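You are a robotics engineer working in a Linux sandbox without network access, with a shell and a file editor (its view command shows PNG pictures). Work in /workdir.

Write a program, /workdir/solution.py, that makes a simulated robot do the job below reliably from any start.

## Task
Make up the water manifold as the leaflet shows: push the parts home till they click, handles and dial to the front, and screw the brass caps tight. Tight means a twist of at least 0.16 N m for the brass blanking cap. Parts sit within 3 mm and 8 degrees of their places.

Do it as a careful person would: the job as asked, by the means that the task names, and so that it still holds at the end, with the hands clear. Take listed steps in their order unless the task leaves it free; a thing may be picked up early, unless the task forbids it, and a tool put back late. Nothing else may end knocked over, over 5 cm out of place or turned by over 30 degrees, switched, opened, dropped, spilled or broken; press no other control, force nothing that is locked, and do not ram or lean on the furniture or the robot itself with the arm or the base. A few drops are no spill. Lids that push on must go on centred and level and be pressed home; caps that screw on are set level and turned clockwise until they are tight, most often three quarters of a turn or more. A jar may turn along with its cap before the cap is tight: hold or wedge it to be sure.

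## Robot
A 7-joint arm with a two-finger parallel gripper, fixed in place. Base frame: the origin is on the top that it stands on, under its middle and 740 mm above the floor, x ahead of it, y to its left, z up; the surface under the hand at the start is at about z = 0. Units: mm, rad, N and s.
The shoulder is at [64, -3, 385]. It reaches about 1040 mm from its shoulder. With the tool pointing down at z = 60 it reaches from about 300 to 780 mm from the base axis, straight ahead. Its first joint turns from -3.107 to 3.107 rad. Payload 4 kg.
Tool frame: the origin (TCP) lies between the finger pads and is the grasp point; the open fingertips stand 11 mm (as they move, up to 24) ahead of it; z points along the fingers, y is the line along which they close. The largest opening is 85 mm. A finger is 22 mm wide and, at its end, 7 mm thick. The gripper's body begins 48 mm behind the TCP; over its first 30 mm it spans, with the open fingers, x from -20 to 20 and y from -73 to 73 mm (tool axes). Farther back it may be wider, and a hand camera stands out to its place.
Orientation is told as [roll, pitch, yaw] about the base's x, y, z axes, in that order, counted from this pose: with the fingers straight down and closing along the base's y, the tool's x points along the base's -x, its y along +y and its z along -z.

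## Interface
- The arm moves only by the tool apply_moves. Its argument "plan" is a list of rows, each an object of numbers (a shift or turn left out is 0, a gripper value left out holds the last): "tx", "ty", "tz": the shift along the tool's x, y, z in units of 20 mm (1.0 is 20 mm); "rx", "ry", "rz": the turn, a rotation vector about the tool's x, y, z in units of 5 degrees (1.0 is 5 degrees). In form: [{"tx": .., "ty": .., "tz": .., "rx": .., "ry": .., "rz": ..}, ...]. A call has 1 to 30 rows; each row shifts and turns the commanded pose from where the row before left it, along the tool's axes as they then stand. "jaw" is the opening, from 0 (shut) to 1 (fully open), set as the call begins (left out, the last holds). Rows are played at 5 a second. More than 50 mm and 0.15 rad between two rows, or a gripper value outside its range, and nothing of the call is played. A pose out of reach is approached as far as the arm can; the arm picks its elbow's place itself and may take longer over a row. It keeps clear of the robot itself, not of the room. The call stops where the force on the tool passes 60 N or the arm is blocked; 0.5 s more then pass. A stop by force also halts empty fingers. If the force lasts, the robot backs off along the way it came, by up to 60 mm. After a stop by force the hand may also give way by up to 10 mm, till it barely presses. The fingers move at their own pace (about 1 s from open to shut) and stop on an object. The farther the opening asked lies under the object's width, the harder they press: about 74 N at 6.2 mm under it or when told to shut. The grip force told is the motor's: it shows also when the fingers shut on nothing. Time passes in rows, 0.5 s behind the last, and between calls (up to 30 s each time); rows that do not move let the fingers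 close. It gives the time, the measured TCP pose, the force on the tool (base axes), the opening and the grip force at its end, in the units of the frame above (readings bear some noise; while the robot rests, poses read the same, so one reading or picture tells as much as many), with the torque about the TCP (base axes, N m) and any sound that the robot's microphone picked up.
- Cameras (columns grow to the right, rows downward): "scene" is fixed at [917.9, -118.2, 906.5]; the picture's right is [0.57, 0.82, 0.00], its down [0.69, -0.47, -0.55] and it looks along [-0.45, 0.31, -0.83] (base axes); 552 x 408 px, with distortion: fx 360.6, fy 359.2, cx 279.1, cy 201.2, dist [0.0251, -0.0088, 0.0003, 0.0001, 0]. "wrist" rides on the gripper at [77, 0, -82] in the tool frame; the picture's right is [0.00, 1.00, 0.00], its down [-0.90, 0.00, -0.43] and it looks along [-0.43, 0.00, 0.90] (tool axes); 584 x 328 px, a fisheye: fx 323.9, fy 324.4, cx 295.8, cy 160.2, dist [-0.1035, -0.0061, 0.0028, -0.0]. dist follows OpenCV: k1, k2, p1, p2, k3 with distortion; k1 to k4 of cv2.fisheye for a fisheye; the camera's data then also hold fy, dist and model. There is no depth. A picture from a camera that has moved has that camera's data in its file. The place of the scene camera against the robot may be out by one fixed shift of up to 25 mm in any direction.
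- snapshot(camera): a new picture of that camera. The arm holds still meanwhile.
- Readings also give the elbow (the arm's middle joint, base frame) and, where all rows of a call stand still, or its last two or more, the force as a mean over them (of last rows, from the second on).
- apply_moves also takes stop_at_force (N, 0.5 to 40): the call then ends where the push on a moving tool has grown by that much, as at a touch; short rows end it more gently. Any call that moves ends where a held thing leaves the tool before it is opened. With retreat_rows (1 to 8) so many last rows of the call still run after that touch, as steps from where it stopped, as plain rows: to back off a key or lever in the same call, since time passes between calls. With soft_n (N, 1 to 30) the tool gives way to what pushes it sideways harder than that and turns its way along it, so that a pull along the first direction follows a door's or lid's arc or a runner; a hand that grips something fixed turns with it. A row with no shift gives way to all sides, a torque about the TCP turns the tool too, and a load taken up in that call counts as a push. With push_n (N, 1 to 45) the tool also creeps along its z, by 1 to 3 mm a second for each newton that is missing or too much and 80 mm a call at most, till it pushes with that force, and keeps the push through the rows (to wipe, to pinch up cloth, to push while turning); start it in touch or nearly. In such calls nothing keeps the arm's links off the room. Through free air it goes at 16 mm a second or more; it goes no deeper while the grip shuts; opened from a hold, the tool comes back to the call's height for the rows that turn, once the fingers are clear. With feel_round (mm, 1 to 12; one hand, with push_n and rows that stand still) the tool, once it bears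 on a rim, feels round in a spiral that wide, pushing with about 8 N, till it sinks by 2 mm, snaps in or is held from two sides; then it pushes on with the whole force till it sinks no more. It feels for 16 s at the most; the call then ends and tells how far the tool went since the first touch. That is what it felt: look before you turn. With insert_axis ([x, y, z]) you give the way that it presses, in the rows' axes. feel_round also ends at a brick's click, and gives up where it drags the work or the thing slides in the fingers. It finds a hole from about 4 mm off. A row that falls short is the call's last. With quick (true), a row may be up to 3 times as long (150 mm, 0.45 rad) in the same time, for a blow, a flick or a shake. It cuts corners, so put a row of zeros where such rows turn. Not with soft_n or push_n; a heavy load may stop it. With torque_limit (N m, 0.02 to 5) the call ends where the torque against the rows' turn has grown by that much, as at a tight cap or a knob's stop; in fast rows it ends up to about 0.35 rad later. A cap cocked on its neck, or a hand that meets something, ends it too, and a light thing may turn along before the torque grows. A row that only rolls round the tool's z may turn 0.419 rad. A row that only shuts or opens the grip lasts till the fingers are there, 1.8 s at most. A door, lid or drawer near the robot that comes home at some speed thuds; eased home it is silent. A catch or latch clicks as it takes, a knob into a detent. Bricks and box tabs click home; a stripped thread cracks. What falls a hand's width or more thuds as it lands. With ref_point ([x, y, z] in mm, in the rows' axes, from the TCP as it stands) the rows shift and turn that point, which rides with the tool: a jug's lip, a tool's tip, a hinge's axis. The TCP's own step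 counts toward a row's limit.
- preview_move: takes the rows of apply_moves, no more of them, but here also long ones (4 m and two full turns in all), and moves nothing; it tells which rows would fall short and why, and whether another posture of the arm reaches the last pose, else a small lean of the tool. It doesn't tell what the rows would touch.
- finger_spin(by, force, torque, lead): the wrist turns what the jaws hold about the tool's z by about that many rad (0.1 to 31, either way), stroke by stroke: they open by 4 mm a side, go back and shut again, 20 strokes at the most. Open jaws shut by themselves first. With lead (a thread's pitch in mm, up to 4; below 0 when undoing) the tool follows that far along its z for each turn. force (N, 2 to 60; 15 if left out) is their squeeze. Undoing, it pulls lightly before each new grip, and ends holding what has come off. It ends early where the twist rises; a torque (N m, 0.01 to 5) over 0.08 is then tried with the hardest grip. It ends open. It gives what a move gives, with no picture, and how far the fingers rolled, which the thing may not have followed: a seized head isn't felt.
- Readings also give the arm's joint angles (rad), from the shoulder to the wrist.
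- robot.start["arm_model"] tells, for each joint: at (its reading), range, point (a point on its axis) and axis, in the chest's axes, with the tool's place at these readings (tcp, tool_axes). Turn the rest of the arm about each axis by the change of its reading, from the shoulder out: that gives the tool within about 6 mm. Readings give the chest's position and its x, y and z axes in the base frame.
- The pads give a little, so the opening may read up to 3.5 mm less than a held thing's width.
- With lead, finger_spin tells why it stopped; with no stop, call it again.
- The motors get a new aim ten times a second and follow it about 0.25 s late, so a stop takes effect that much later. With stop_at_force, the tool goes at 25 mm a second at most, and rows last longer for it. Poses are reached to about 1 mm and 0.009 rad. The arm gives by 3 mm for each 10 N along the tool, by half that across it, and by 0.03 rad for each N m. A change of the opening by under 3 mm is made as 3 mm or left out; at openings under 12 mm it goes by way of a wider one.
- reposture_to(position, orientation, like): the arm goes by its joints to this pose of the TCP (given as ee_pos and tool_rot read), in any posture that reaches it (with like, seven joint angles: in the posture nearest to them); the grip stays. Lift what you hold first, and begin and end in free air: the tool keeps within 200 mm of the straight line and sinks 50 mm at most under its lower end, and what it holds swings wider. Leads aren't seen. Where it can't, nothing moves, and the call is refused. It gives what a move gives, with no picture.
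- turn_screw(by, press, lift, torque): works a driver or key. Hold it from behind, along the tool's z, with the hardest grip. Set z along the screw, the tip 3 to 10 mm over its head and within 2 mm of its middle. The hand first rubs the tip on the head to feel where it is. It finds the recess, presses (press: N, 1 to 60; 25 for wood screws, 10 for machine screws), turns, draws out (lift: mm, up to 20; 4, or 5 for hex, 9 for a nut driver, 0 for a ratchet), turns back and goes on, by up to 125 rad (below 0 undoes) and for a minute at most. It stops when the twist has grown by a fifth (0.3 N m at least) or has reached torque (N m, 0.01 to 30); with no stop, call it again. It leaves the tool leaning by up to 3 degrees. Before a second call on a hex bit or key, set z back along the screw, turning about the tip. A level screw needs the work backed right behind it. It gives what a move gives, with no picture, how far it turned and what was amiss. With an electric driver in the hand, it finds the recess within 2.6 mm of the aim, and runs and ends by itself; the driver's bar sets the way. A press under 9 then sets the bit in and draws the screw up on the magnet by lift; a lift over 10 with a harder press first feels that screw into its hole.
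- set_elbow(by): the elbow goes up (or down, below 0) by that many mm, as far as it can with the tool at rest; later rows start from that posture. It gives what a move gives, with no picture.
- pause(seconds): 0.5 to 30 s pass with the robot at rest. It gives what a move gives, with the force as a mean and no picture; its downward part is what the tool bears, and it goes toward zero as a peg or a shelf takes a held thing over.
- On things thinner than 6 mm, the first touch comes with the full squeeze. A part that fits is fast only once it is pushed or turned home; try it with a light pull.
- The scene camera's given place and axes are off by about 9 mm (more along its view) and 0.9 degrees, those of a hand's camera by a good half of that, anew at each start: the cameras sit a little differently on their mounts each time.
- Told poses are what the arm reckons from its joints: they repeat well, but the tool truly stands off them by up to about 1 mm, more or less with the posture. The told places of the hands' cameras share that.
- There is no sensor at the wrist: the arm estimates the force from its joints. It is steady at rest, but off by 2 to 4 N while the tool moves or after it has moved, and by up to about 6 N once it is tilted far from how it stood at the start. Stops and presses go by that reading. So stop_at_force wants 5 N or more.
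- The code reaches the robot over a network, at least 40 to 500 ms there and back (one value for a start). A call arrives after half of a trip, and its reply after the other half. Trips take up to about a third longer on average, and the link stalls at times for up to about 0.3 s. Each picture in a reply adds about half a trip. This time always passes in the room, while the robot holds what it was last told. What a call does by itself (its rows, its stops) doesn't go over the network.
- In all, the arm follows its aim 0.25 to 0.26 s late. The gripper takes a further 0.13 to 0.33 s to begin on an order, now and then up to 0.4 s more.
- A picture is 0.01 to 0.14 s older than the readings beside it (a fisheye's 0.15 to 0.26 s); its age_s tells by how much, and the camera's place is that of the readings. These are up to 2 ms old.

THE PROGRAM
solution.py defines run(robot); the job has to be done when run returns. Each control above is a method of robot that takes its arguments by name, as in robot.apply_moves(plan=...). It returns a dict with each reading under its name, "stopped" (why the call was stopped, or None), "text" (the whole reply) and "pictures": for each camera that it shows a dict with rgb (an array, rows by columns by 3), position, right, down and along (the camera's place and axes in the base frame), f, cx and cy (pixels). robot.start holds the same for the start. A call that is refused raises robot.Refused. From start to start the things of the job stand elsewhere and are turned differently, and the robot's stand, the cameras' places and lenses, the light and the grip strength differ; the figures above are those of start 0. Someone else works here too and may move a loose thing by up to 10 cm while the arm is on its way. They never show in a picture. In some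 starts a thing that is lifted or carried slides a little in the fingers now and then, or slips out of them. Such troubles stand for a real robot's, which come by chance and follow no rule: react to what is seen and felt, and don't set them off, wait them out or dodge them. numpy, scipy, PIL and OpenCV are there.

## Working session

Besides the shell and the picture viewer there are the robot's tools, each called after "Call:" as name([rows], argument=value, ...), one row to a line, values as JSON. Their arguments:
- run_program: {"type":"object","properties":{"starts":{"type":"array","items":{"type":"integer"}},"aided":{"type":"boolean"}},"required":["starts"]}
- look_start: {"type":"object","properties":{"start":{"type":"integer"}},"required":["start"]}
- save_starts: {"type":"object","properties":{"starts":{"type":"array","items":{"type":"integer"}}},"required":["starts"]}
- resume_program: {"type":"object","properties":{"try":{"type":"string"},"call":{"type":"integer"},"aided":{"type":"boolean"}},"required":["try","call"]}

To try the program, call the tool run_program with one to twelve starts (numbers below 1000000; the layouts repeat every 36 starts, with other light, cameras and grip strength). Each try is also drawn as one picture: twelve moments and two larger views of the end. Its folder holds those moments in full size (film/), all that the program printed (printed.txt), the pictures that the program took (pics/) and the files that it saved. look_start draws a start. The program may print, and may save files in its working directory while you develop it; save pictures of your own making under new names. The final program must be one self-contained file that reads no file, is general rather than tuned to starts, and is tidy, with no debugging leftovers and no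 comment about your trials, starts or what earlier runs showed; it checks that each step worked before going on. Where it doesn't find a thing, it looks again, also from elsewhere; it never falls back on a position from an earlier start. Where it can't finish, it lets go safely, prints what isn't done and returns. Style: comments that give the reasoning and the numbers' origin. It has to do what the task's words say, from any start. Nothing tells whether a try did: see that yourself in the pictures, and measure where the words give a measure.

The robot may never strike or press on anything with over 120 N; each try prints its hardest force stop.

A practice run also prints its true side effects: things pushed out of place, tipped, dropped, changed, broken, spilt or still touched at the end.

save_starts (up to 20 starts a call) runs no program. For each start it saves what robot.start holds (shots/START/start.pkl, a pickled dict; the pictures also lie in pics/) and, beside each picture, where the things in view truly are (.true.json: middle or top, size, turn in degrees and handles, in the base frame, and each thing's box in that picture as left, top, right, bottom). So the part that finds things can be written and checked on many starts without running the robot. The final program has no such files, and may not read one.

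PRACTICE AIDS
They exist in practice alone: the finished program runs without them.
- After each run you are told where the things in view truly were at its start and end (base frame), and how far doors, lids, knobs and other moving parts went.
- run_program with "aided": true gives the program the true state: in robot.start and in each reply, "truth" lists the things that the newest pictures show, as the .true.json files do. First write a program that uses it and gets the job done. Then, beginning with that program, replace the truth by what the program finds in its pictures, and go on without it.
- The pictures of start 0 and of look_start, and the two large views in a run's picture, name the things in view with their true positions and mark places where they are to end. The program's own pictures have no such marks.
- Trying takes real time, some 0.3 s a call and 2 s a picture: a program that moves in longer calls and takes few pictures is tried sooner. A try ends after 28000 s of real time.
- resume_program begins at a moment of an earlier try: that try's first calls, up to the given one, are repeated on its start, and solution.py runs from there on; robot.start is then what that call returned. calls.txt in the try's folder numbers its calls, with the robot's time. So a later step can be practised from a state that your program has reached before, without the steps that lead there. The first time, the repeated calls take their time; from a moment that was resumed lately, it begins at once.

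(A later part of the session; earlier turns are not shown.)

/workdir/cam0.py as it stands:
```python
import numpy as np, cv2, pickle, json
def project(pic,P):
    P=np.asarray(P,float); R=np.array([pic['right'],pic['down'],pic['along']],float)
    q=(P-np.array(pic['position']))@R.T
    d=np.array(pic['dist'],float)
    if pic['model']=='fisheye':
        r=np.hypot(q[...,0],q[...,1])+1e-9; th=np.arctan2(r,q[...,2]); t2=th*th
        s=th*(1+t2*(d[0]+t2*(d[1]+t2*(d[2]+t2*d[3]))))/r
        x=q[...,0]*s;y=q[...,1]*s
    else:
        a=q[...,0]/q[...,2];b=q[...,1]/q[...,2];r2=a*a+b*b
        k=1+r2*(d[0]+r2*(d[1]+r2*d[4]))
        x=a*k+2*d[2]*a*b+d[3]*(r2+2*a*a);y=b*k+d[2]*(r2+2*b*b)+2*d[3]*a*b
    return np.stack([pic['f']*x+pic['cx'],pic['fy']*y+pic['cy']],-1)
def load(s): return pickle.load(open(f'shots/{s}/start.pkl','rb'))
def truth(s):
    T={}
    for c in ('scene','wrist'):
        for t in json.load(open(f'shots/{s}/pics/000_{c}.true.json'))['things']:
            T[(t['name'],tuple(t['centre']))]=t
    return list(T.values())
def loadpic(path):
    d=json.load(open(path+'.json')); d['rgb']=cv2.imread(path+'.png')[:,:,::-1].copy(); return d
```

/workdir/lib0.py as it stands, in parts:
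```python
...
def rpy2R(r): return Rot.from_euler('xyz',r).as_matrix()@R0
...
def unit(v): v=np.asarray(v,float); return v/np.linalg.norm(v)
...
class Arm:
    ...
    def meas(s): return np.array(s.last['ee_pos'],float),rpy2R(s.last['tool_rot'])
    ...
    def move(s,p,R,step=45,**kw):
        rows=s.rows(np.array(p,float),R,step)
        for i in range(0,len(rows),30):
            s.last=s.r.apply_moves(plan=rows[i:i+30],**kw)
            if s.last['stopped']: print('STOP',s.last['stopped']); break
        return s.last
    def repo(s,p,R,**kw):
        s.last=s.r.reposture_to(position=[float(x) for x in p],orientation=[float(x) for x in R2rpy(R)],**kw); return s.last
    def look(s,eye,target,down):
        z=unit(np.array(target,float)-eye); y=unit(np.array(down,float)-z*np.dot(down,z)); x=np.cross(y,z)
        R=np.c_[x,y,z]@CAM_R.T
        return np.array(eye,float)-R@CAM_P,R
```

View /workdir/v/a.png

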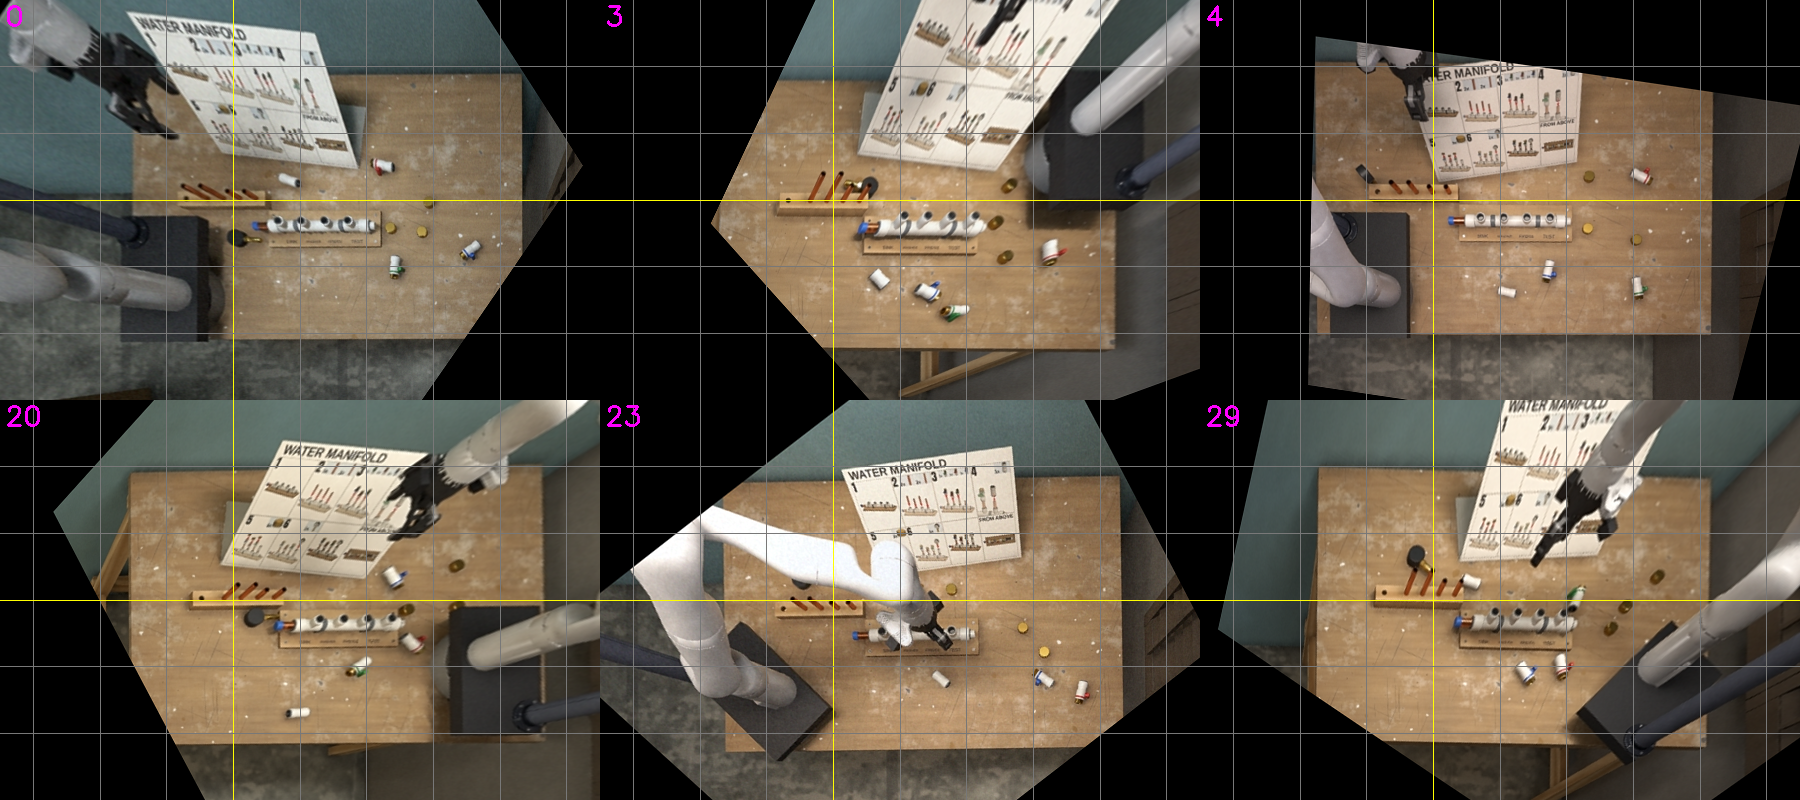

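```bash
cd /workdir && cat > vis0.py <<'E'
import numpy as np, cv2
from scipy.spatial.transform import Rotation as Rot
from scipy.optimize import least_squares
class View:
    def __init__(s,pic,mount=None):
        s.rgb=np.asarray(pic['rgb']); s.h,s.w=s.rgb.shape[:2]
        s.p0=np.array(pic['position'],float)
        U,_,V=np.linalg.svd(np.array([pic['right'],pic['down'],pic['along']],float).T); s.R0=U@V
        s.f=np.array([pic['f'],pic.get('fy',pic['f'])]); s.c=np.array([pic['cx'],pic['cy']])
        s.k=np.array(pic['dist'],float); s.fish=pic['model']=='fisheye'
        s.set_mount(np.zeros(6) if mount is None else mount)
    def set_mount(s,m):
        s.p=s.p0+s.R0@m[:3]; s.R=s.R0@Rot.from_rotvec(m[3:6]).as_matrix()
    def _rad(s,t):
        k=s.k;t2=t*t
        return t*(1+t2*(k[0]+t2*(k[1]+t2*(k[2]+t2*k[3])))) if s.fish else t*(1+t2*(k[0]+t2*k[1]))
    def project(s,P):
        q=(np.asarray(P,float)-s.p)@s.R
        r=np.hypot(q[...,0],q[...,1])+1e-9; th=np.minimum(np.arctan2(r,q[...,2]),1.35)
        d=s._rad(th if s.fish else np.tan(np.minimum(th,1.1)))
        return q[...,:2]*(d/r)[...,None]*s.f+s.c
    def local(s,uv):
        x=(np.asarray(uv,float)-s.c)/s.f; d=np.hypot(x[...,0],x[...,1])+1e-9; t=d.copy()
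        for _ in range(12): t=np.minimum(t+d-s._rad(t),1.35)
        th=t if s.fish else np.arctan(t)
        return np.concatenate([x*(np.sin(th)/d)[...,None],np.cos(th)[...,None]],-1)
    def rays(s,uv): return s.local(uv)@s.R.T
    def on_plane(s,uv,z=0):
        d=s.rays(uv); return s.p+d*((z-s.p[2])/np.minimum(d[...,2],-1e-3))[...,None]
def handmask(v):
    m=np.ones((v.h,v.w),np.uint8)
    u,w=np.meshgrid(np.arange(v.w),np.arange(v.h))
    m[np.hypot((u-v.c[0])/v.f[0],(w-v.c[1])/v.f[1])>0.86]=0
    m[(w>185)&(np.abs(u-v.c[0])>85)]=0
    m[:2]=m[-2:]=0
    return m
def ortho(v,x0,y0,nx,ny,res,z=0,img=None):
    X,Y=np.meshgrid(x0+np.arange(nx)*res,y0+np.arange(ny)*res)
    m=v.project(np.dstack([X,Y,X*0+z])).astype('f')
    return cv2.remap(v.rgb if img is None else img,m[...,0],m[...,1],cv2.INTER_LINEAR),cv2.remap(handmask(v),m[...,0],m[...,1],cv2.INTER_NEAREST)
def matches(views,res=1.0,search=14,half=14):
    c=np.array([v.on_plane(v.c) for v in views]); lo=c.min(0)[:2]-350; n=((c.max(0)[:2]+350-lo)/res).astype(int)
    O=[]
    for v in views:
        g=np.log(v.rgb.astype('f').mean(2)+8)
        o,m=ortho(v,lo[0],lo[1],n[0],n[1],res,img=g)
        o=cv2.GaussianBlur(o,(0,0),1.0)-cv2.GaussianBlur(o,(0,0),6)
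        m=cv2.erode(m,np.ones((2*half+9,2*half+9),np.uint8),borderValue=0)
        X,Y=np.meshgrid(lo[0]+np.arange(n[0])*res,lo[1]+np.arange(n[1])*res)
        m[np.hypot(X-v.p[0],Y-v.p[1])>1.1*v.p[2]]=0
        m[:half+search+1]=0;m[-half-search-1:]=0;m[:,:half+search+1]=0;m[:,-half-search-1:]=0
        O.append((o,m))
    out=[]
    for i in range(len(views)):
        for j in range(i+1,len(views)):
            m=O[i][1]&O[j][1]
            if m.sum()<3000: continue
            pts=cv2.goodFeaturesToTrack(O[i][0],120,0.0005,18,mask=m,blockSize=15)
            if pts is None: continue
            for x,y in pts[:,0].astype(int):
                t=O[i][0][y-half:y+half+1,x-half:x+half+1]; k=half+search
                r=cv2.matchTemplate(O[j][0][y-k:y+k+1,x-k:x+k+1],t,cv2.TM_CCOEFF_NORMED)
                _,s,_,(a,b)=cv2.minMaxLoc(r)
                if s<0.8 or not(0<a<2*search and 0<b<2*search): continue
                H=np.array([[r[b,a+1]+r[b,a-1]-2*s,(r[b+1,a+1]+r[b-1,a-1]-r[b+1,a-1]-r[b-1,a+1])/4],[0,r[b+1,a]+r[b-1,a]-2*s]]);H[1,0]=H[0,1]
                if np.linalg.eigvalsh(H)[1]>-0.012: continue
                d=-np.linalg.solve(H,[(r[b,a+1]-r[b,a-1])/2,(r[b+1,a]-r[b-1,a])/2])
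                P=np.array([*(lo+res*np.array([x,y])),0]); Q=P+np.array([*(res*(d+[a-search,b-search])),0])
                out.append((i,j,views[i].local(views[i].project(P)),views[j].local(views[j].project(Q))))
    return out
def calibrate(views,M,m0=None,verbose=True):
    I=np.array([m[0] for m in M]);J=np.array([m[1] for m in M]);A=np.array([m[2] for m in M]);B=np.array([m[3] for m in M])
    R0=np.array([v.R0 for v in views]);p0=np.array([v.p0 for v in views])
    def hit(x,K,D):
        R=R0@Rot.from_rotvec(x[3:6]).as_matrix(); p=p0+R0@x[:3]
        d=np.einsum('nij,nj->ni',R[K],D); return p[K,:2]+d[:,:2]*((x[6]-p[K,2])/d[:,2])[:,None]
    def res(x): return np.r_[(hit(x,I,A)-hit(x,J,B)).ravel(),x[:3]/10,x[3:6]/0.02,x[6]/0.3]
    x=np.zeros(7)
    for sc in (3,1,0.5):
        x=least_squares(res,x,loss='cauchy',f_scale=sc,x_scale=[1,1,1,.003,.003,.003,1]).x
    e=np.linalg.norm(res(x)[:-7].reshape(-1,2),axis=1)
    if verbose: print('n',len(M),'inl',(e<1.5).sum(),'med',np.median(e[e<2]).round(2),np.round(x[:3],2),np.round(np.degrees(x[3:6]),2),x[6].round(2))
    return x[:6]
E
cat > t3.py <<'E'
from vis0 import *
from cam0 import loadpic
import glob,time
F=sorted(glob.glob('runs/005_start0/pics/*wrist.png'))
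V=[View(loadpic(f[:-4])) for f in F]
t=time.time()
for it in range(2):
    M=matches(V); m=calibrate(V,M)
    for v in V: v.set_mount(m)
print(time.time()-t)
np.save('m0.npy',m)
F=sorted(glob.glob('runs/004_start0/pics/*wrist.png'))
def tri(obs):
    A=np.zeros((3,3));b=np.zeros(3)
    for v,uv in obs:
        d=v.rays(np.array(uv,float));Q=np.eye(3)-np.outer(d,d);A+=Q;b+=Q@v.p
    P=np.linalg.solve(A,b); return P.round(1),[np.round(v.project(P)-uv,1).tolist() for v,uv in obs]
def uv(k,x,y): return (V[k+1],[(x-550*k+.5)/2.2-.5+170,(y+.5)/2.2-.5])
def uv9(x,y): return (V[10],[(x+.5)/2.7-.5,(y-722+.5)/2.7-.5+40])
print(tri([uv(0,251,179),uv(1,779,301),uv9(1083,1049)]))
print(tri([uv(0,248,358),uv(1,785,593),uv(2,1334,45),uv9(853,1055)]))
print(tri([uv(0,247,536),uv(2,1332,360),uv9(613,1062)]))
print(tri([uv(0,247,692),uv(2,1339,635),uv9(406,1066)]))
print('screws',tri([uv(0,173,97),uv(1,659,95),uv9(1208,833)]),tri([uv(2,1233,668),uv9(301,864)]),tri([uv(0,342,98),uv(1,932,95)]))
print('corner',tri([uv(0,146,72),uv(1,618,55),uv9(1248,797)]),tri([uv(0,372,72),uv(1,980,52)]), V[10].on_plane(uv9(268,832)[1],8))
print('blue end',V[10].on_plane(uv9(1310,968)[1],30),'end',V[10].on_plane(uv9(287,990)[1],30))
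E
python3 t3.py
```

```text
n 291 inl 224 med 0.33 [0.31 5.83 2.67] [ 0.17  0.71 -0.49] -0.18
n 296 inl 230 med 0.34 [0.16 5.86 2.82] [ 0.17  0.72 -0.48] -0.31
4.6684300899505615
(array([320.7, 212.9,  71.2]), [[0.1, -0.6], [0.1, 1.0], [-0.1, -0.3]])
(array([386.7, 213.3,  71.7]), [[0.4, -0.3], [-1.5, 0.0], [0.9, 0.0], [-0.3, 0.0]])
(array([452.3, 213.2,  72.8]), [[-0.0, 0.3], [0.0, -0.3], [0.1, -0.0]])
(array([518.6, 213.6,  72.8]), [[0.4, -0.5], [-0.6, 0.4], [-0.3, 0.0]])
screws (array([264.8, 172.9,  12.1]), [[0.0, 0.1], [0.2, 0.3], [0.4, -0.0]]) (array([573.9, 173.3,  13. ]), [[0.0, -0.1], [-0.1, 0.0]]) (array([264.3, 252.9,  11.7]), [[0.1, -0.0], [-0.2, 0.1]])
corner (array([250.1, 158.4,  10. ]), [[0.0, 0.5], [0.3, 0.4], [0.9, 0.0]]) (array([249.2, 267.8,  11.5]), [[0.2, -0.1], [-0.3, 0.1]]) [588.42884614 160.30384769   8.        ]
blue end [214.27181736 214.83627353  30.        ] end [589.42905908 215.90911181  30.        ]
```

```bash
cd /workdir && cat > kin0.py <<'E'
class Kin:
    def __init__(s,start):
        m=start['arm_model']; C=np.array(start['chest axes'],float).T; c=np.array(start['chest position'],float)
        s.q0=np.array(m['at']); s.lim=np.array(m['range'])
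        s.pt=np.array(m['point'])@C.T+c; s.ax=np.array(m['axis'])@C.T; s.ax/=np.linalg.norm(s.ax,axis=1)[:,None]
        s.tcp=C@np.array(m['tcp'])+c; U,_,V=np.linalg.svd(C@np.array(m['tool_axes']).T); s.Rt=U@V
        s.K=np.array([np.cross(np.eye(3),a) for a in s.ax])
    def fk(s,q):
        q=np.atleast_2d(q)-s.q0; n=len(q); R=np.tile(np.eye(3),(n,1,1)); t=np.zeros((n,3)); P=[];A=[]
        for i in range(7):
            P.append(R@s.pt[i]+t);A.append(R@s.ax[i])
            R=R@(np.eye(3)+np.sin(q[:,i])[:,None,None]*s.K[i]+(1-np.cos(q[:,i]))[:,None,None]*(s.K[i]@s.K[i]))
            t=P[-1]-R@s.pt[i]
        return R@s.tcp+t,R@s.Rt,np.stack(P,1),np.stack(A,1)
    def ik(s,p,R,q,it=60,pull=0.0):
        q=np.array(np.atleast_2d(q),float); lo=s.lim[:,0]+.03;hi=s.lim[:,1]-.03
        for k in range(it):
            pc,Rc,P,A=s.fk(q)
            e=np.c_[(p-pc)/300,Rot.from_matrix(R@Rc.transpose(0,2,1)).as_rotvec()]
            J=np.concatenate([np.cross(A,pc[:,None]-P)/300,A],2).transpose(0,2,1)
            z=np.zeros_like(q); z[:,2]=-pull*q[:,2]*(k<it-10)
            d=z+(J.transpose(0,2,1)@np.linalg.solve(J@J.transpose(0,2,1)+1e-3*np.eye(6),(e[...,None]-J@z[...,None])))[...,0]
            d*=np.minimum(1,0.4/(np.abs(d).max(1)+1e-9))[:,None]
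            q=np.clip(q+d,lo,hi)
        return q,np.linalg.norm(e,axis=1)
    def solve(s,p,R):
        az=np.arctan2(p[1],p[0]-60)
        seeds=np.array([[az,.6,0,1.6,a,.9,b] for a in(-1,0,1) for b in(-2,0,2)])
        q,e=s.ik(np.array(p,float),R,seeds,pull=.5)
        c=e*1000+np.abs(q[:,2])*2+np.abs(q[:,4])*.5+(q[:,5]<0)*3
        i=c.argmin(); return q[i],e[i]
E
cat lib0.py kin0.py > solution.py; cat >> solution.py <<'E'
def brief(tag,r):
    ex={k:v for k,v in r.items() if k not in('text','t','ee_pos','tool_rot','ft_force','torque','gripper_width','grasp_force','joint angles','elbow',"joints allow a turn about the tool's z of",'chest position','chest axes','truth','pictures') and v is not None}
    print(tag,r['t'],r['ee_pos'],r['tool_rot'],'F',r['ft_force'],'T',r['torque'],'w',r['gripper_width'],r['grasp_force'],ex)
def run(robot):
    a=Arm(robot); k=Kin(robot.start)
    def go(p,R):
        q,e=k.solve(p,R); r=a.repo(p,R,like=[float(x) for x in q]); brief('repo',r); print('   ',q.round(3),r['joint angles'],k.fk(np.array(r['joint angles']))[0].round(1)); return r
    def rows(tag,plan,**kw):
        a.last=robot.apply_moves(plan=plan,**kw); brief(tag,a.last); return a.last
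    R=rpy2R([0,0,np.pi/2])
    go([128,298,200],R)
    for i in range(2): rows('zero',[{'tx':0}])
    for i in range(3): rows('x1',[{'tx':0.05}])
    for i in range(3): rows('x.3',[{'tx':-0.015}])
    for i in range(2): rows('r',[{'rx':0.1}])
    for i in range(3): brief('mv',a.move([128,298,150],R,jaw=0.45))
    p=robot.snapshot(camera='wrist')['pictures']['wrist']; print(a.meas()[1].T@(p['position']-a.meas()[0]))
    brief('mv',a.move([128,298,95],R))
    rows('close',[{'tx':0}],jaw=0.0)
    p=robot.snapshot(camera='wrist')['pictures']['wrist']; print(a.meas()[1].T@(p['position']-a.meas()[0]))
    brief('up',a.move([128,298,200],R,step=20))
    R=rpy2R([0,0,np.pi/2])
    brief('mv',a.move([320.7,213,200],R))
    brief('mv',a.move([320.7,213,168],R))
    brief('mv',a.move([320.7,213,168],R))
    p=robot.snapshot(camera='wrist')['pictures']['wrist']; print(a.meas()[1].T@(p['position']-a.meas()[0]))
    for i in range(24):
        r=rows('dn',[{'tz':0.1}])
        if r['ft_force'][2]>45: break
    robot.snapshot(camera='wrist')
    rows('open',[{'tx':0}],jaw=0.5)
    brief('up',a.move([320.7,213,230],R,step=20))
    robot.snapshot(camera='wrist')
E
```

```text
(no output)
```

Call:
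run_program(starts=[0], aided=true)

```text
start 0: the program ran to its end; ended at 67 s after 51 calls; force stops 0; side effects: none; picture: runs/006_start0/film.png
truly, at the start (base frame, mm): long copper pipe middle [80.0, 298.0, 54.0], turned 0.0 degrees; short copper pipe middle [224.0, 298.0, 39.0], turned 0.0 degrees; long copper pipe middle [128.0, 298.0, 54.0], turned 0.0 degrees; short copper pipe middle [176.0, 298.0, 39.0], turned 0.0 degrees; blue service valve middle [865.0, 140.0, 14.0], turned 128.0 degrees; red service valve middle [595.0, 397.0, 14.0], turned 78.0 degrees; green service valve middle [640.0, 94.0, 14.0], turned 176.0 degrees; brass blanking cap middle [621.0, 214.0, 9.0], turned 72.0 degrees; brass blanking cap middle [715.0, 202.0, 9.0], turned -107.0 degrees; brass blanking cap middle [736.0, 292.0, 9.0], turned -119.0 degrees; straight coupler middle [315.0, 359.0, 13.0], turned 130.0 degrees; test gauge middle [179.0, 182.0, 12.0], turned -95.0 degrees; manifold leaflet middle [322.0, 519.0, 133.0], turned -7.0 degrees
truly, at the end (base frame, mm): long copper pipe middle [80.0, 298.0, 54.0], turned 0.0 degrees; short copper pipe middle [224.0, 298.0, 39.0], turned 0.0 degrees; long copper pipe middle [321.0, 213.0, 97.0], turned 0.0 degrees; short copper pipe middle [176.0, 298.0, 39.0], turned 0.0 degrees; blue service valve middle [865.0, 140.0, 14.0], turned 128.0 degrees; red service valve middle [595.0, 397.0, 14.0], turned 78.0 degrees; green service valve middle [640.0, 94.0, 14.0], turned 176.0 degrees; brass blanking cap middle [621.0, 214.0, 9.0], turned 72.0 degrees; brass blanking cap middle [715.0, 202.0, 9.0], turned -107.0 degrees; brass blanking cap middle [736.0, 292.0, 9.0], turned -119.0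 degrees; straight coupler middle [315.0, 359.0, 13.0], turned 130.0 degrees; test gauge middle [179.0, 182.0, 12.0], turned -95.0 degrees; manifold leaflet middle [322.0, 519.0, 133.0], turned -7.0 degrees
73.7 {}
dn 43.5 [321.6, 212.3, 160.1] [0.002, 0.0, 1.571] F [-2.3, 0.0, 0.4] T [0.21, -0.03, -0.04] w 14.7 73.2 {}
dn 44.5 [321.4, 212.4, 157.7] [0.0, 0.0, 1.571] F [-2.7, 0.3, 0.5] T [0.07, -0.09, 0.02] w 14.7 73.6 {}
dn 45.4 [321.3, 212.4, 155.8] [0.0, 0.0, 1.571] F [-1.9, -0.3, 0.5] T [0.02, 0.0, 0.0] w 14.7 73.3 {}
dn 46.3 [321.3, 212.4, 154.2] [0.0, 0.0, 1.571] F [-1.8, -0.3, 0.7] T [0.02, -0.04, -0.01] w 14.7 73.4 {}
dn 47.3 [321.2, 212.2, 151.7] [0.0, 0.0, 1.571] F [-1.9, -0.3, 1.2] T [0.08, -0.06, 0.08] w 14.7 74.0 {}
dn 48.2 [321.3, 212.3, 149.7] [0.0, 0.0, 1.571] F [-1.9, -0.3, 0.9] T [0.13, -0.16, 0.08] w 14.7 74.0 {}
dn 49.1 [321.4, 212.5, 148.3] [0.0, 0.0, 1.571] F [-1.9, 0.2, 1.2] T [0.02, -0.14, 0.06] w 14.7 73.7 {}
dn 50.1 [321.2, 212.6, 146.1] [0.0, 0.0, 1.571] F [-1.8, 0.5, 0.6] T [-0.02, -0.16, 0.05] w 14.7 73.7 {}
dn 51.0 [321.3, 212.2, 144.1] [0.0, 0.0, 1.571] F [-2.5, 0.5, 0.2] T [-0.02, -0.24, 0.05] w 14.7 73.4 {}
dn 51.9 [321.2, 212.1, 141.7] [0.0, 0.0, 1.571] F [-2.5, -0.1, 0.1] T [0.03, -0.25, 0.05] w 14.7 74.0 {}
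dn 53.0 [321.5, 212.4, 140.3] [0.0, 0.0, 1.571] F [-2.0, 0.0, 0.5] T [0.01, -0.16, 0.1] w 14.7 74.0 {}
dn 53.9 [321.5, 212.4, 139.3] [0.0, 0.0, 1.571] F [-2.1, -0.7, 3.6] T [0.09, -0.07, 0.09] w 14.7 73.8 {}
dn 54.9 [321.6, 212.5, 139.2] [0.0, 0.002, 1.571] F [-2.6, -1.2, 8.3] T [0.04, -0.03, 0.05] w 14.7 73.4 {}
dn 55.8 [321.6, 212.6, 139.2] [0.002, 0.002, 1.571] F [-3.3, -1.9, 13.5] T [0.0, 0.02, 0.1] w 14.7 73.4 {}
dn 56.8 [321.6, 212.6, 139.1] [0.002, 0.002, 1.571] F [-4.0, -2.6, 18.7] T [-0.03, 0.02, 0.08] w 14.7 73.8 {}
dn 57.7 [321.7, 212.6, 139.1] [0.002, 0.002, 1.571] F [-4.6, -3.1, 23.6] T [-0.07, 0.08, 0.09] w 14.7 73.6 {}
dn 58.6 [321.0, 212.5, 138.0] [0.0, 0.002, 1.571] F [-6.6, -2.9, 26.8] T [-0.12, 0.0, 0.06] w 14.7 72.9 {'heard': 'snap'}
dn 59.6 [321.0, 212.5, 138.0] [0.0, 0.0, 1.571] F [-7.6, -2.7, 31.8] T [-0.17, 0.03, 0.07] w 14.7 73.6 {}
dn 60.5 [321.0, 212.5, 138.0] [0.0, 0.0, 1.571] F [-8.3, -3.3, 36.7] T [-0.15, 0.05, 0.07] w 14.7 74.1 {}
dn 61.5 [321.2, 212.6, 137.2] [0.0, -0.004, 1.571] F [-8.6, -3.7, 39.4] T [-0.07, 0.05, 0.07] w 14.7 73.6 {}
dn 62.4 [321.1, 212.8, 135.4] [0.0, -0.004, 1.571] F [-8.3, -3.3, 39.4] T [-0.14, 0.04, 0.08] w 14.7 73.4 {}
open 64.7 [320.9, 212.7, 135.3] [0.0, -0.006, 1.569] F [-1.5, 0.2, 0.4] T [-0.02, -0.13, 0.07] w 42.9 0.1 {'mean force': [-1.54, 0.18, 0.65]}
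up 66.5 [320.9, 212.6, 215.5] [-0.005, 0.003, 1.57] F [-0.8, 1.1, 0.9] T [-0.05, 0.01, -0.06] w 42.9 0.1 {}
```

```bash
cd /workdir && head -34 runs/006_start0/printed.txt
```

```text
repo 15.2 [128.0, 297.8, 199.8] [-0.003, 0.0, 1.567] F [-0.6, -0.3, 0.4] T [0.13, 0.0, 0.09] w 85.1 0.1 {}
    [ 1.342  0.352 -0.     2.253 -0.     0.537 -2.913] [1.388, 0.351, 0.054, 2.257, -0.031, 0.534, -2.885] [[128.  297.5 199.5]]
zero 16.1 [128.0, 297.8, 199.8] [-0.003, 0.0, 1.567] F [-0.6, -0.3, 0.4] T [0.13, 0.03, 0.1] w 85.1 0.2 {'mean force': [-0.59, -0.28, 0.41]}
zero 17.1 [128.0, 297.8, 199.8] [-0.003, 0.0, 1.567] F [-0.6, -0.3, 0.4] T [0.13, 0.03, 0.08] w 85.1 0.3 {'mean force': [-0.59, -0.27, 0.4]}
x1 18.0 [128.1, 296.6, 199.6] [-0.003, 0.0, 1.567] F [-1.0, -0.8, 0.4] T [0.23, -0.07, 0.13] w 85.1 0.1 {}
x1 18.9 [128.1, 296.6, 199.7] [-0.003, 0.0, 1.567] F [-1.1, -0.8, 0.4] T [0.2, -0.05, 0.1] w 85.1 0.0 {}
x1 19.9 [127.7, 295.6, 199.5] [-0.003, 0.0, 1.567] F [-0.8, -0.7, 1.2] T [0.11, -0.02, 0.13] w 85.1 0.0 {}
x.3 20.8 [128.4, 295.4, 199.7] [-0.003, 0.0, 1.567] F [-0.9, -0.4, 1.2] T [0.08, -0.05, 0.13] w 85.1 0.0 {}
x.3 21.8 [127.5, 295.6, 199.6] [-0.003, 0.0, 1.567] F [-1.0, -0.8, 1.5] T [0.13, -0.1, 0.11] w 85.1 0.1 {}
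x.3 22.7 [127.6, 295.6, 199.5] [-0.003, 0.0, 1.567] F [-1.1, -0.8, 1.5] T [0.13, -0.12, 0.1] w 85.1 0.2 {}
r 23.6 [127.6, 295.6, 199.6] [-0.003, 0.0, 1.567] F [-1.0, -0.8, 1.5] T [0.16, -0.11, 0.12] w 85.1 0.1 {}
r 24.6 [127.4, 295.5, 199.5] [-0.014, -0.002, 1.567] F [-0.9, -0.1, 0.6] T [0.11, -0.08, 0.07] w 85.1 0.1 {}
mv 26.2 [128.7, 297.8, 150.1] [-0.005, 0.007, 1.576] F [-0.5, 0.6, 0.8] T [-0.05, 0.03, 0.14] w 38.4 0.1 {}
mv 27.1 [127.7, 298.7, 150.3] [0.002, 0.001, 1.569] F [-0.5, 0.6, 1.1] T [0.0, -0.02, 0.11] w 38.4 0.0 {}
mv 28.1 [128.7, 297.9, 150.3] [-0.003, -0.007, 1.567] F [-0.8, 0.9, 0.4] T [-0.1, 0.02, 0.09] w 38.4 0.0 {}
[ 76.43817985   0.36486355 -80.93850465]
mv 29.6 [127.8, 297.6, 94.8] [0.002, 0.003, 1.578] F [-0.4, -0.7, 2.1] T [-0.03, -0.03, 0.07] w 38.4 0.1 {}
close 31.5 [127.8, 297.7, 95.2] [0.002, 0.002, 1.578] F [-0.2, -0.7, 2.2] T [-0.01, 0.0, 0.04] w 14.7 74.1 {'mean force': [-0.31, -0.68, 2.07]}
[ 76.56058516   0.61205154 -80.84597822]
up 34.3 [127.6, 297.3, 200.1] [0.004, 0.0, 1.569] F [0.4, 0.7, -0.4] T [-0.12, 0.1, -0.07] w 14.7 73.5 {}
mv 36.8 [320.3, 213.9, 200.0] [0.0, 0.0, 1.571] F [-0.7, 1.2, 1.3] T [-0.13, -0.02, 0.04] w 14.7 73.5 {}
mv 37.7 [320.1, 213.4, 168.2] [0.0, 0.0, 1.571] F [-1.2, 0.4, 0.7] T [-0.06, -0.06, 0.01] w 14.7 73.4 {}
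mv 39.4 [321.8, 212.2, 167.9] [0.0, 0.0, 1.571] F [-1.8, 0.3, 1.0] T [-0.01, -0.14, -0.06] w 14.7 73.4 {}
[ 76.39993731   0.31556063 -80.7       ]
dn 40.7 [321.9, 212.2, 166.6] [0.0, 0.0, 1.571] F [-1.9, 0.4, 0.8] T [0.02, -0.14, -0.01] w 14.7 73.3 {}
dn 41.6 [321.7, 212.0, 164.4] [0.0, 0.0, 1.571] F [-1.7, 0.5, 0.1] T [0.07, -0.12, 0.02] w 14.7 73.9 {}
dn 42.6 [321.6, 211.9, 162.1] [0.0, 0.002, 1.571] F [-2.5, -0.4, 0.1] T [0.14, -0.24, -0.09] w 14.7 73.7 {}
dn 43.5 [321.6, 212.3, 160.1] [0.002, 0.0, 1.571] F [-2.3, 0.0, 0.4] T [0.21, -0.03, -0.04] w 14.7 73.2 {}
dn 44.5 [321.4, 212.4, 157.7] [0.0, 0.0, 1.571] F [-2.7, 0.3, 0.5] T [0.07, -0.09, 0.02] w 14.7 73.6 {}
dn 45.4 [321.3, 212.4, 155.8] [0.0, 0.0, 1.571] F [-1.9, -0.3, 0.5] T [0.02, 0.0, 0.0] w 14.7 73.3 {}
dn 46.3 [321.3, 212.4, 154.2] [0.0, 0.0, 1.571] F [-1.8, -0.3, 0.7] T [0.02, -0.04, -0.01] w 14.7 73.4 {}
dn 47.3 [321.2, 212.2, 151.7] [0.0, 0.0, 1.571] F [-1.9, -0.3, 1.2] T [0.08, -0.06, 0.08] w 14.7 74.0 {}
dn 48.2 [321.3, 212.3, 149.7] [0.0, 0.0, 1.571] F [-1.9, -0.3, 0.9] T [0.13, -0.16, 0.08] w 14.7 74.0 {}
dn 49.1 [321.4, 212.5, 148.3] [0.0, 0.0, 1.571] F [-1.9, 0.2, 1.2] T [0.02, -0.14, 0.06] w 14.7 73.7 {}
```

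```bash
cd /workdir && cat > t4.py <<'E'
from vis0 import *
from cam0 import loadpic,load
from lib0 import *
import glob
m=np.load('m0.npy')
print(np.mean([rpy2R(load(s)['tool_rot']).T@(load(s)['pictures']['wrist']['position']-load(s)['ee_pos']) for s in range(36)],0))
F=sorted(glob.glob('runs/005_start0/pics/*wrist.png'))[1:]
V=[View(loadpic(f[:-4]),m) for f in F]
def rect(v,c,ang,k=6,W=55,H=42):
    c=np.array(c,float); a=np.array([np.cos(np.radians(ang)),np.sin(np.radians(ang)),0]); n=unit(v.p-c); b=unit(np.cross(n,a))
    u,w=np.meshgrid(np.arange(-W,W,1/k),np.arange(H,-H,-1/k))
    mm=v.project(c+u[...,None]*a+w[...,None]*b).astype('f')
    im=cv2.remap(v.rgb,mm[...,0],mm[...,1],cv2.INTER_CUBIC)[:,:,::-1]
    im=(255*(im/255.)**0.7).astype(np.uint8).copy()
    for x in range(-50,51,10): cv2.line(im,((x+W)*k,0),((x+W)*k,2*H*k),(0,255,255) if x==0 else (255,255,255),1)
    for y in range(-40,41,10): cv2.line(im,(0,(H-y)*k),(2*W*k,(H-y)*k),(0,255,255) if y==0 else (255,255,255),1)
    cv2.putText(im,'n.a=%.2f n.b=%.2f'%(n@a,n@np.cross([0,0,1],a)),(5,20),0,.7,(255,0,255),2)
    return im
cv2.imwrite('v/a.png',np.vstack([np.hstack([rect(V[3],[640,94,14],-94),rect(V[7],[595,397,14],168),rect(V[8],[595,397,14],168)]),np.hstack([rect(V[10],[315,359,13.5],40),rect(V[11],[179,182,12],175),rect(V[6],[621,214,18],90)])]))
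E
python3 t4.py
```

```text
[ 7.69054294e+01  2.86416701e-02 -8.08731505e+01]
```

View /workdir/v/a.png

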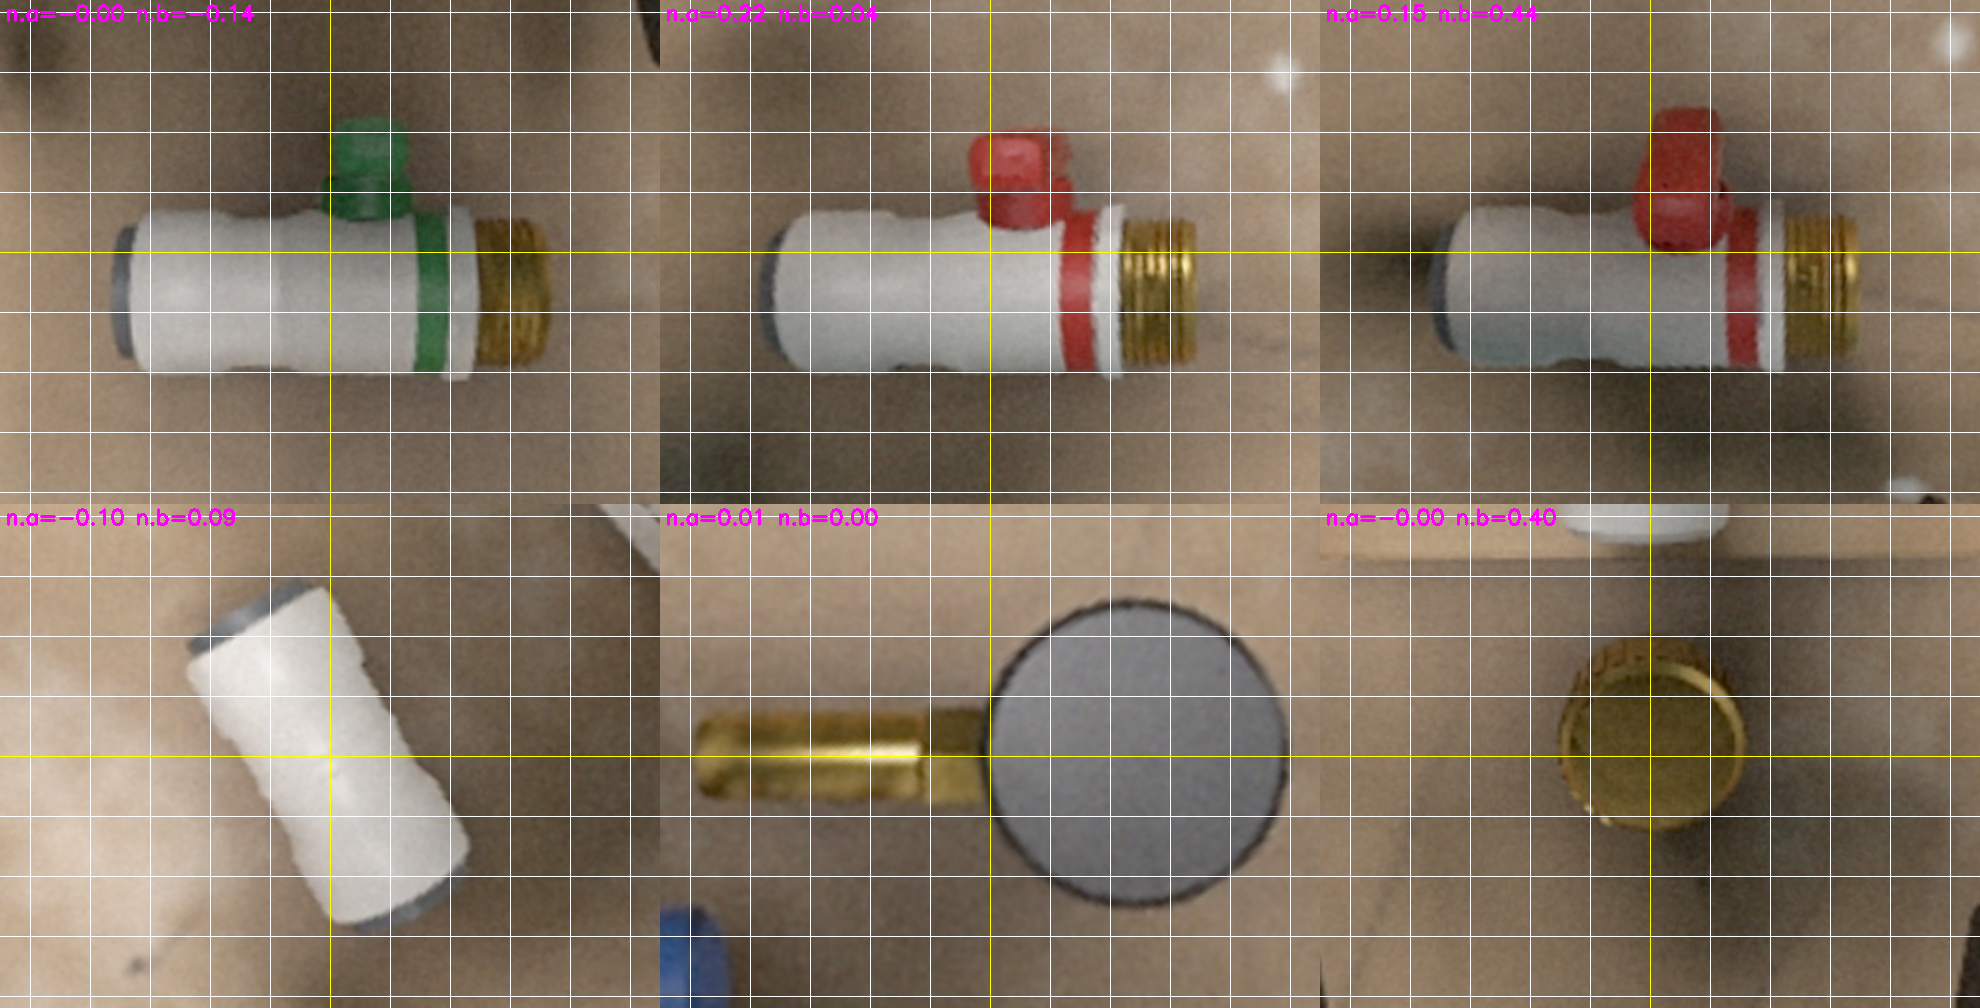

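```bash
cd /workdir
cat lib0.py kin0.py > solution.py; cat >> solution.py <<'E'
def run(robot):
    a=Arm(robot); k=Kin(robot.start); S=robot.start['pictures']['scene']; out=[]
    def go(p,R):
        q,e=k.solve(p,R); r=a.repo(p,R,like=[float(x) for x in q]); print(e,q.round(2),r['joint angles'],r['stopped'],r['t']); return r
    def snap(c):
        out.append((robot.snapshot(camera=c)['pictures'][c],a.meas()))
    c=S['position']+S['along']*480; n=-S['along']; z=unit(S['right'])
    go([450,100,500],rpy2R([0,0,0]))
    for R,jaws in ((np.c_[n,np.cross(z,n),z],(1,.47,.18)),(np.c_[np.cross(n,z),n,z],(1,))):
        go(c+z*130,R)
        for j in jaws:
            a.last=robot.apply_moves(plan=[{'tx':0}]*3,jaw=j); snap('scene')
    for t,e in (([100,0,60],[330,0,330]),([60,-100,60],[300,-150,330]),([60,130,60],[300,200,330])):
        p,R=a.look(np.array(e,float),t,[1,0,0]); go(p,R); snap('wrist')
    pickle.dump(out,open('hand.pkl','wb'))
E
```

```text
(no output)
```

Call:
run_program(starts=[4], aided=true)

```text
start 4: the program ran to its end; ended at 63 s after 17 calls; force stops 0; side effects: none; picture: runs/007_start4/film.png
truly, at the start (base frame, mm): long copper pipe middle [80.0, 298.0, 54.0], turned 0.0 degrees; short copper pipe middle [224.0, 298.0, 39.0], turned 0.0 degrees; long copper pipe middle [128.0, 298.0, 54.0], turned 0.0 degrees; short copper pipe middle [176.0, 298.0, 39.0], turned 0.0 degrees; blue service valve middle [524.0, 67.0, 14.0], turned 168.0 degrees; red service valve middle [801.0, 359.0, 14.0], turned -116.0 degrees; green service valve middle [795.0, 20.0, 14.0], turned -170.0 degrees; brass blanking cap middle [637.0, 198.0, 9.0], turned -156.0 degrees; brass blanking cap middle [641.0, 353.0, 9.0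], turned 0.0 degrees; brass blanking cap middle [785.0, 165.0, 9.0], turned -20.0 degrees; straight coupler middle [394.0, 6.0, 13.0], turned 78.0 degrees; test gauge middle [-3.0, 332.0, 48.0], turned -50.0 degrees; manifold leaflet middle [382.0, 463.0, 133.0], turned 9.0 degrees
truly, at the end (base frame, mm): long copper pipe middle [80.0, 298.0, 54.0], turned 0.0 degrees; short copper pipe middle [224.0, 298.0, 39.0], turned 0.0 degrees; long copper pipe middle [128.0, 298.0, 54.0], turned 0.0 degrees; short copper pipe middle [176.0, 298.0, 39.0], turned 0.0 degrees; blue service valve middle [524.0, 67.0, 14.0], turned 168.0 degrees; red service valve middle [801.0, 359.0, 14.0], turned -116.0 degrees; green service valve middle [795.0, 20.0, 14.0], turned -170.0 degrees; brass blanking cap middle [637.0, 198.0, 9.0], turned -156.0 degrees; brass blanking cap middle [641.0, 353.0, 9.0], turned 0.0 degrees; brass blanking cap middle [785.0, 165.0, 9.0], turned -20.0 degrees; straight coupler middle [394.0, 6.0, 13.0], turned 78.0 degrees; test gauge middle [-3.0, 332.0, 48.0], turned -50.0 degrees; manifold leaflet middle [382.0, 463.0, 133.0], turned 9.0 degrees
9.131160577812187e-16 [ 0.25  0.21 -0.    1.32 -0.    1.61  2.89] [0.234, 0.215, -0.014, 1.312, 0.0, 1.616, 2.89] None 3.6
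5.854235812257602e-16 [ 0.1  -0.15  0.    2.21  2.66  0.54 -2.92] [0.171, -0.152, 0.056, 2.215, 2.632, 0.557, -2.892] None 21.2
5.3510660463082e-16 [ 0.1  -0.15  0.    2.21  2.66  0.54 -1.35] [0.08, -0.152, -0.024, 2.208, 2.641, 0.536, -1.34] None 32.7
0.005295850537932765 [ 0.1   0.97  0.16  1.63 -0.06  1.69 -3.02] [0.12, 0.974, 0.199, 1.637, -0.073, 1.693, -3.005] None 43.9
8.887233635333308e-16 [-0.31  0.97  0.    1.65  0.22  1.68 -2.83] [-0.272, 0.97, 0.066, 1.653, 0.19, 1.667, -2.78] None 46.1
1.1708472628272899e-15 [ 0.4   0.99 -0.    1.58 -0.27  1.72  2.71] [0.361, 0.995, -0.068, 1.58, -0.243, 1.707, 2.662] None 62.9
```

```bash
cd /workdir && cat > t5.py <<'E'
from vis0 import *
import pickle
O=pickle.load(open('runs/007_start4/hand.pkl','rb'))
ims=[];k=2.5
for i in range(4):
    pic,(p,R)=O[i]; v=View(pic)
    u,w=np.meshgrid(np.arange(-330,50,1/k),np.arange(140,-110,-1/k))
    b=R[:,1] if i<3 else R[:,0]
    m=v.project(p+u[...,None]*R[:,2]+w[...,None]*b).astype('f')
    im=cv2.remap(v.rgb,m[...,0],m[...,1],cv2.INTER_CUBIC)[:,:,::-1]
    im=(255*(im/255.)**0.6).astype(np.uint8).copy()
    for x in range(-300,51,50): cv2.line(im,(int((x+330)*k),0),(int((x+330)*k),2000),(0,255,255) if x==0 else (255,255,255),1)
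    for y in range(-100,141,50): cv2.line(im,(0,int((140-y)*k)),(2000,int((140-y)*k)),(0,255,255) if y==0 else (255,255,255),1)
    ims.append(im)
cv2.imwrite('v/a.png',np.vstack([np.hstack(ims[:2]),np.hstack(ims[2:])]))
cv2.imwrite('v/b.png',np.hstack([(255*(O[i][0]['rgb'][:,:,::-1]/255.)**.6).astype(np.uint8) for i in (4,5,6)]))
E
python3 t5.py
```

```text
(no output)
```

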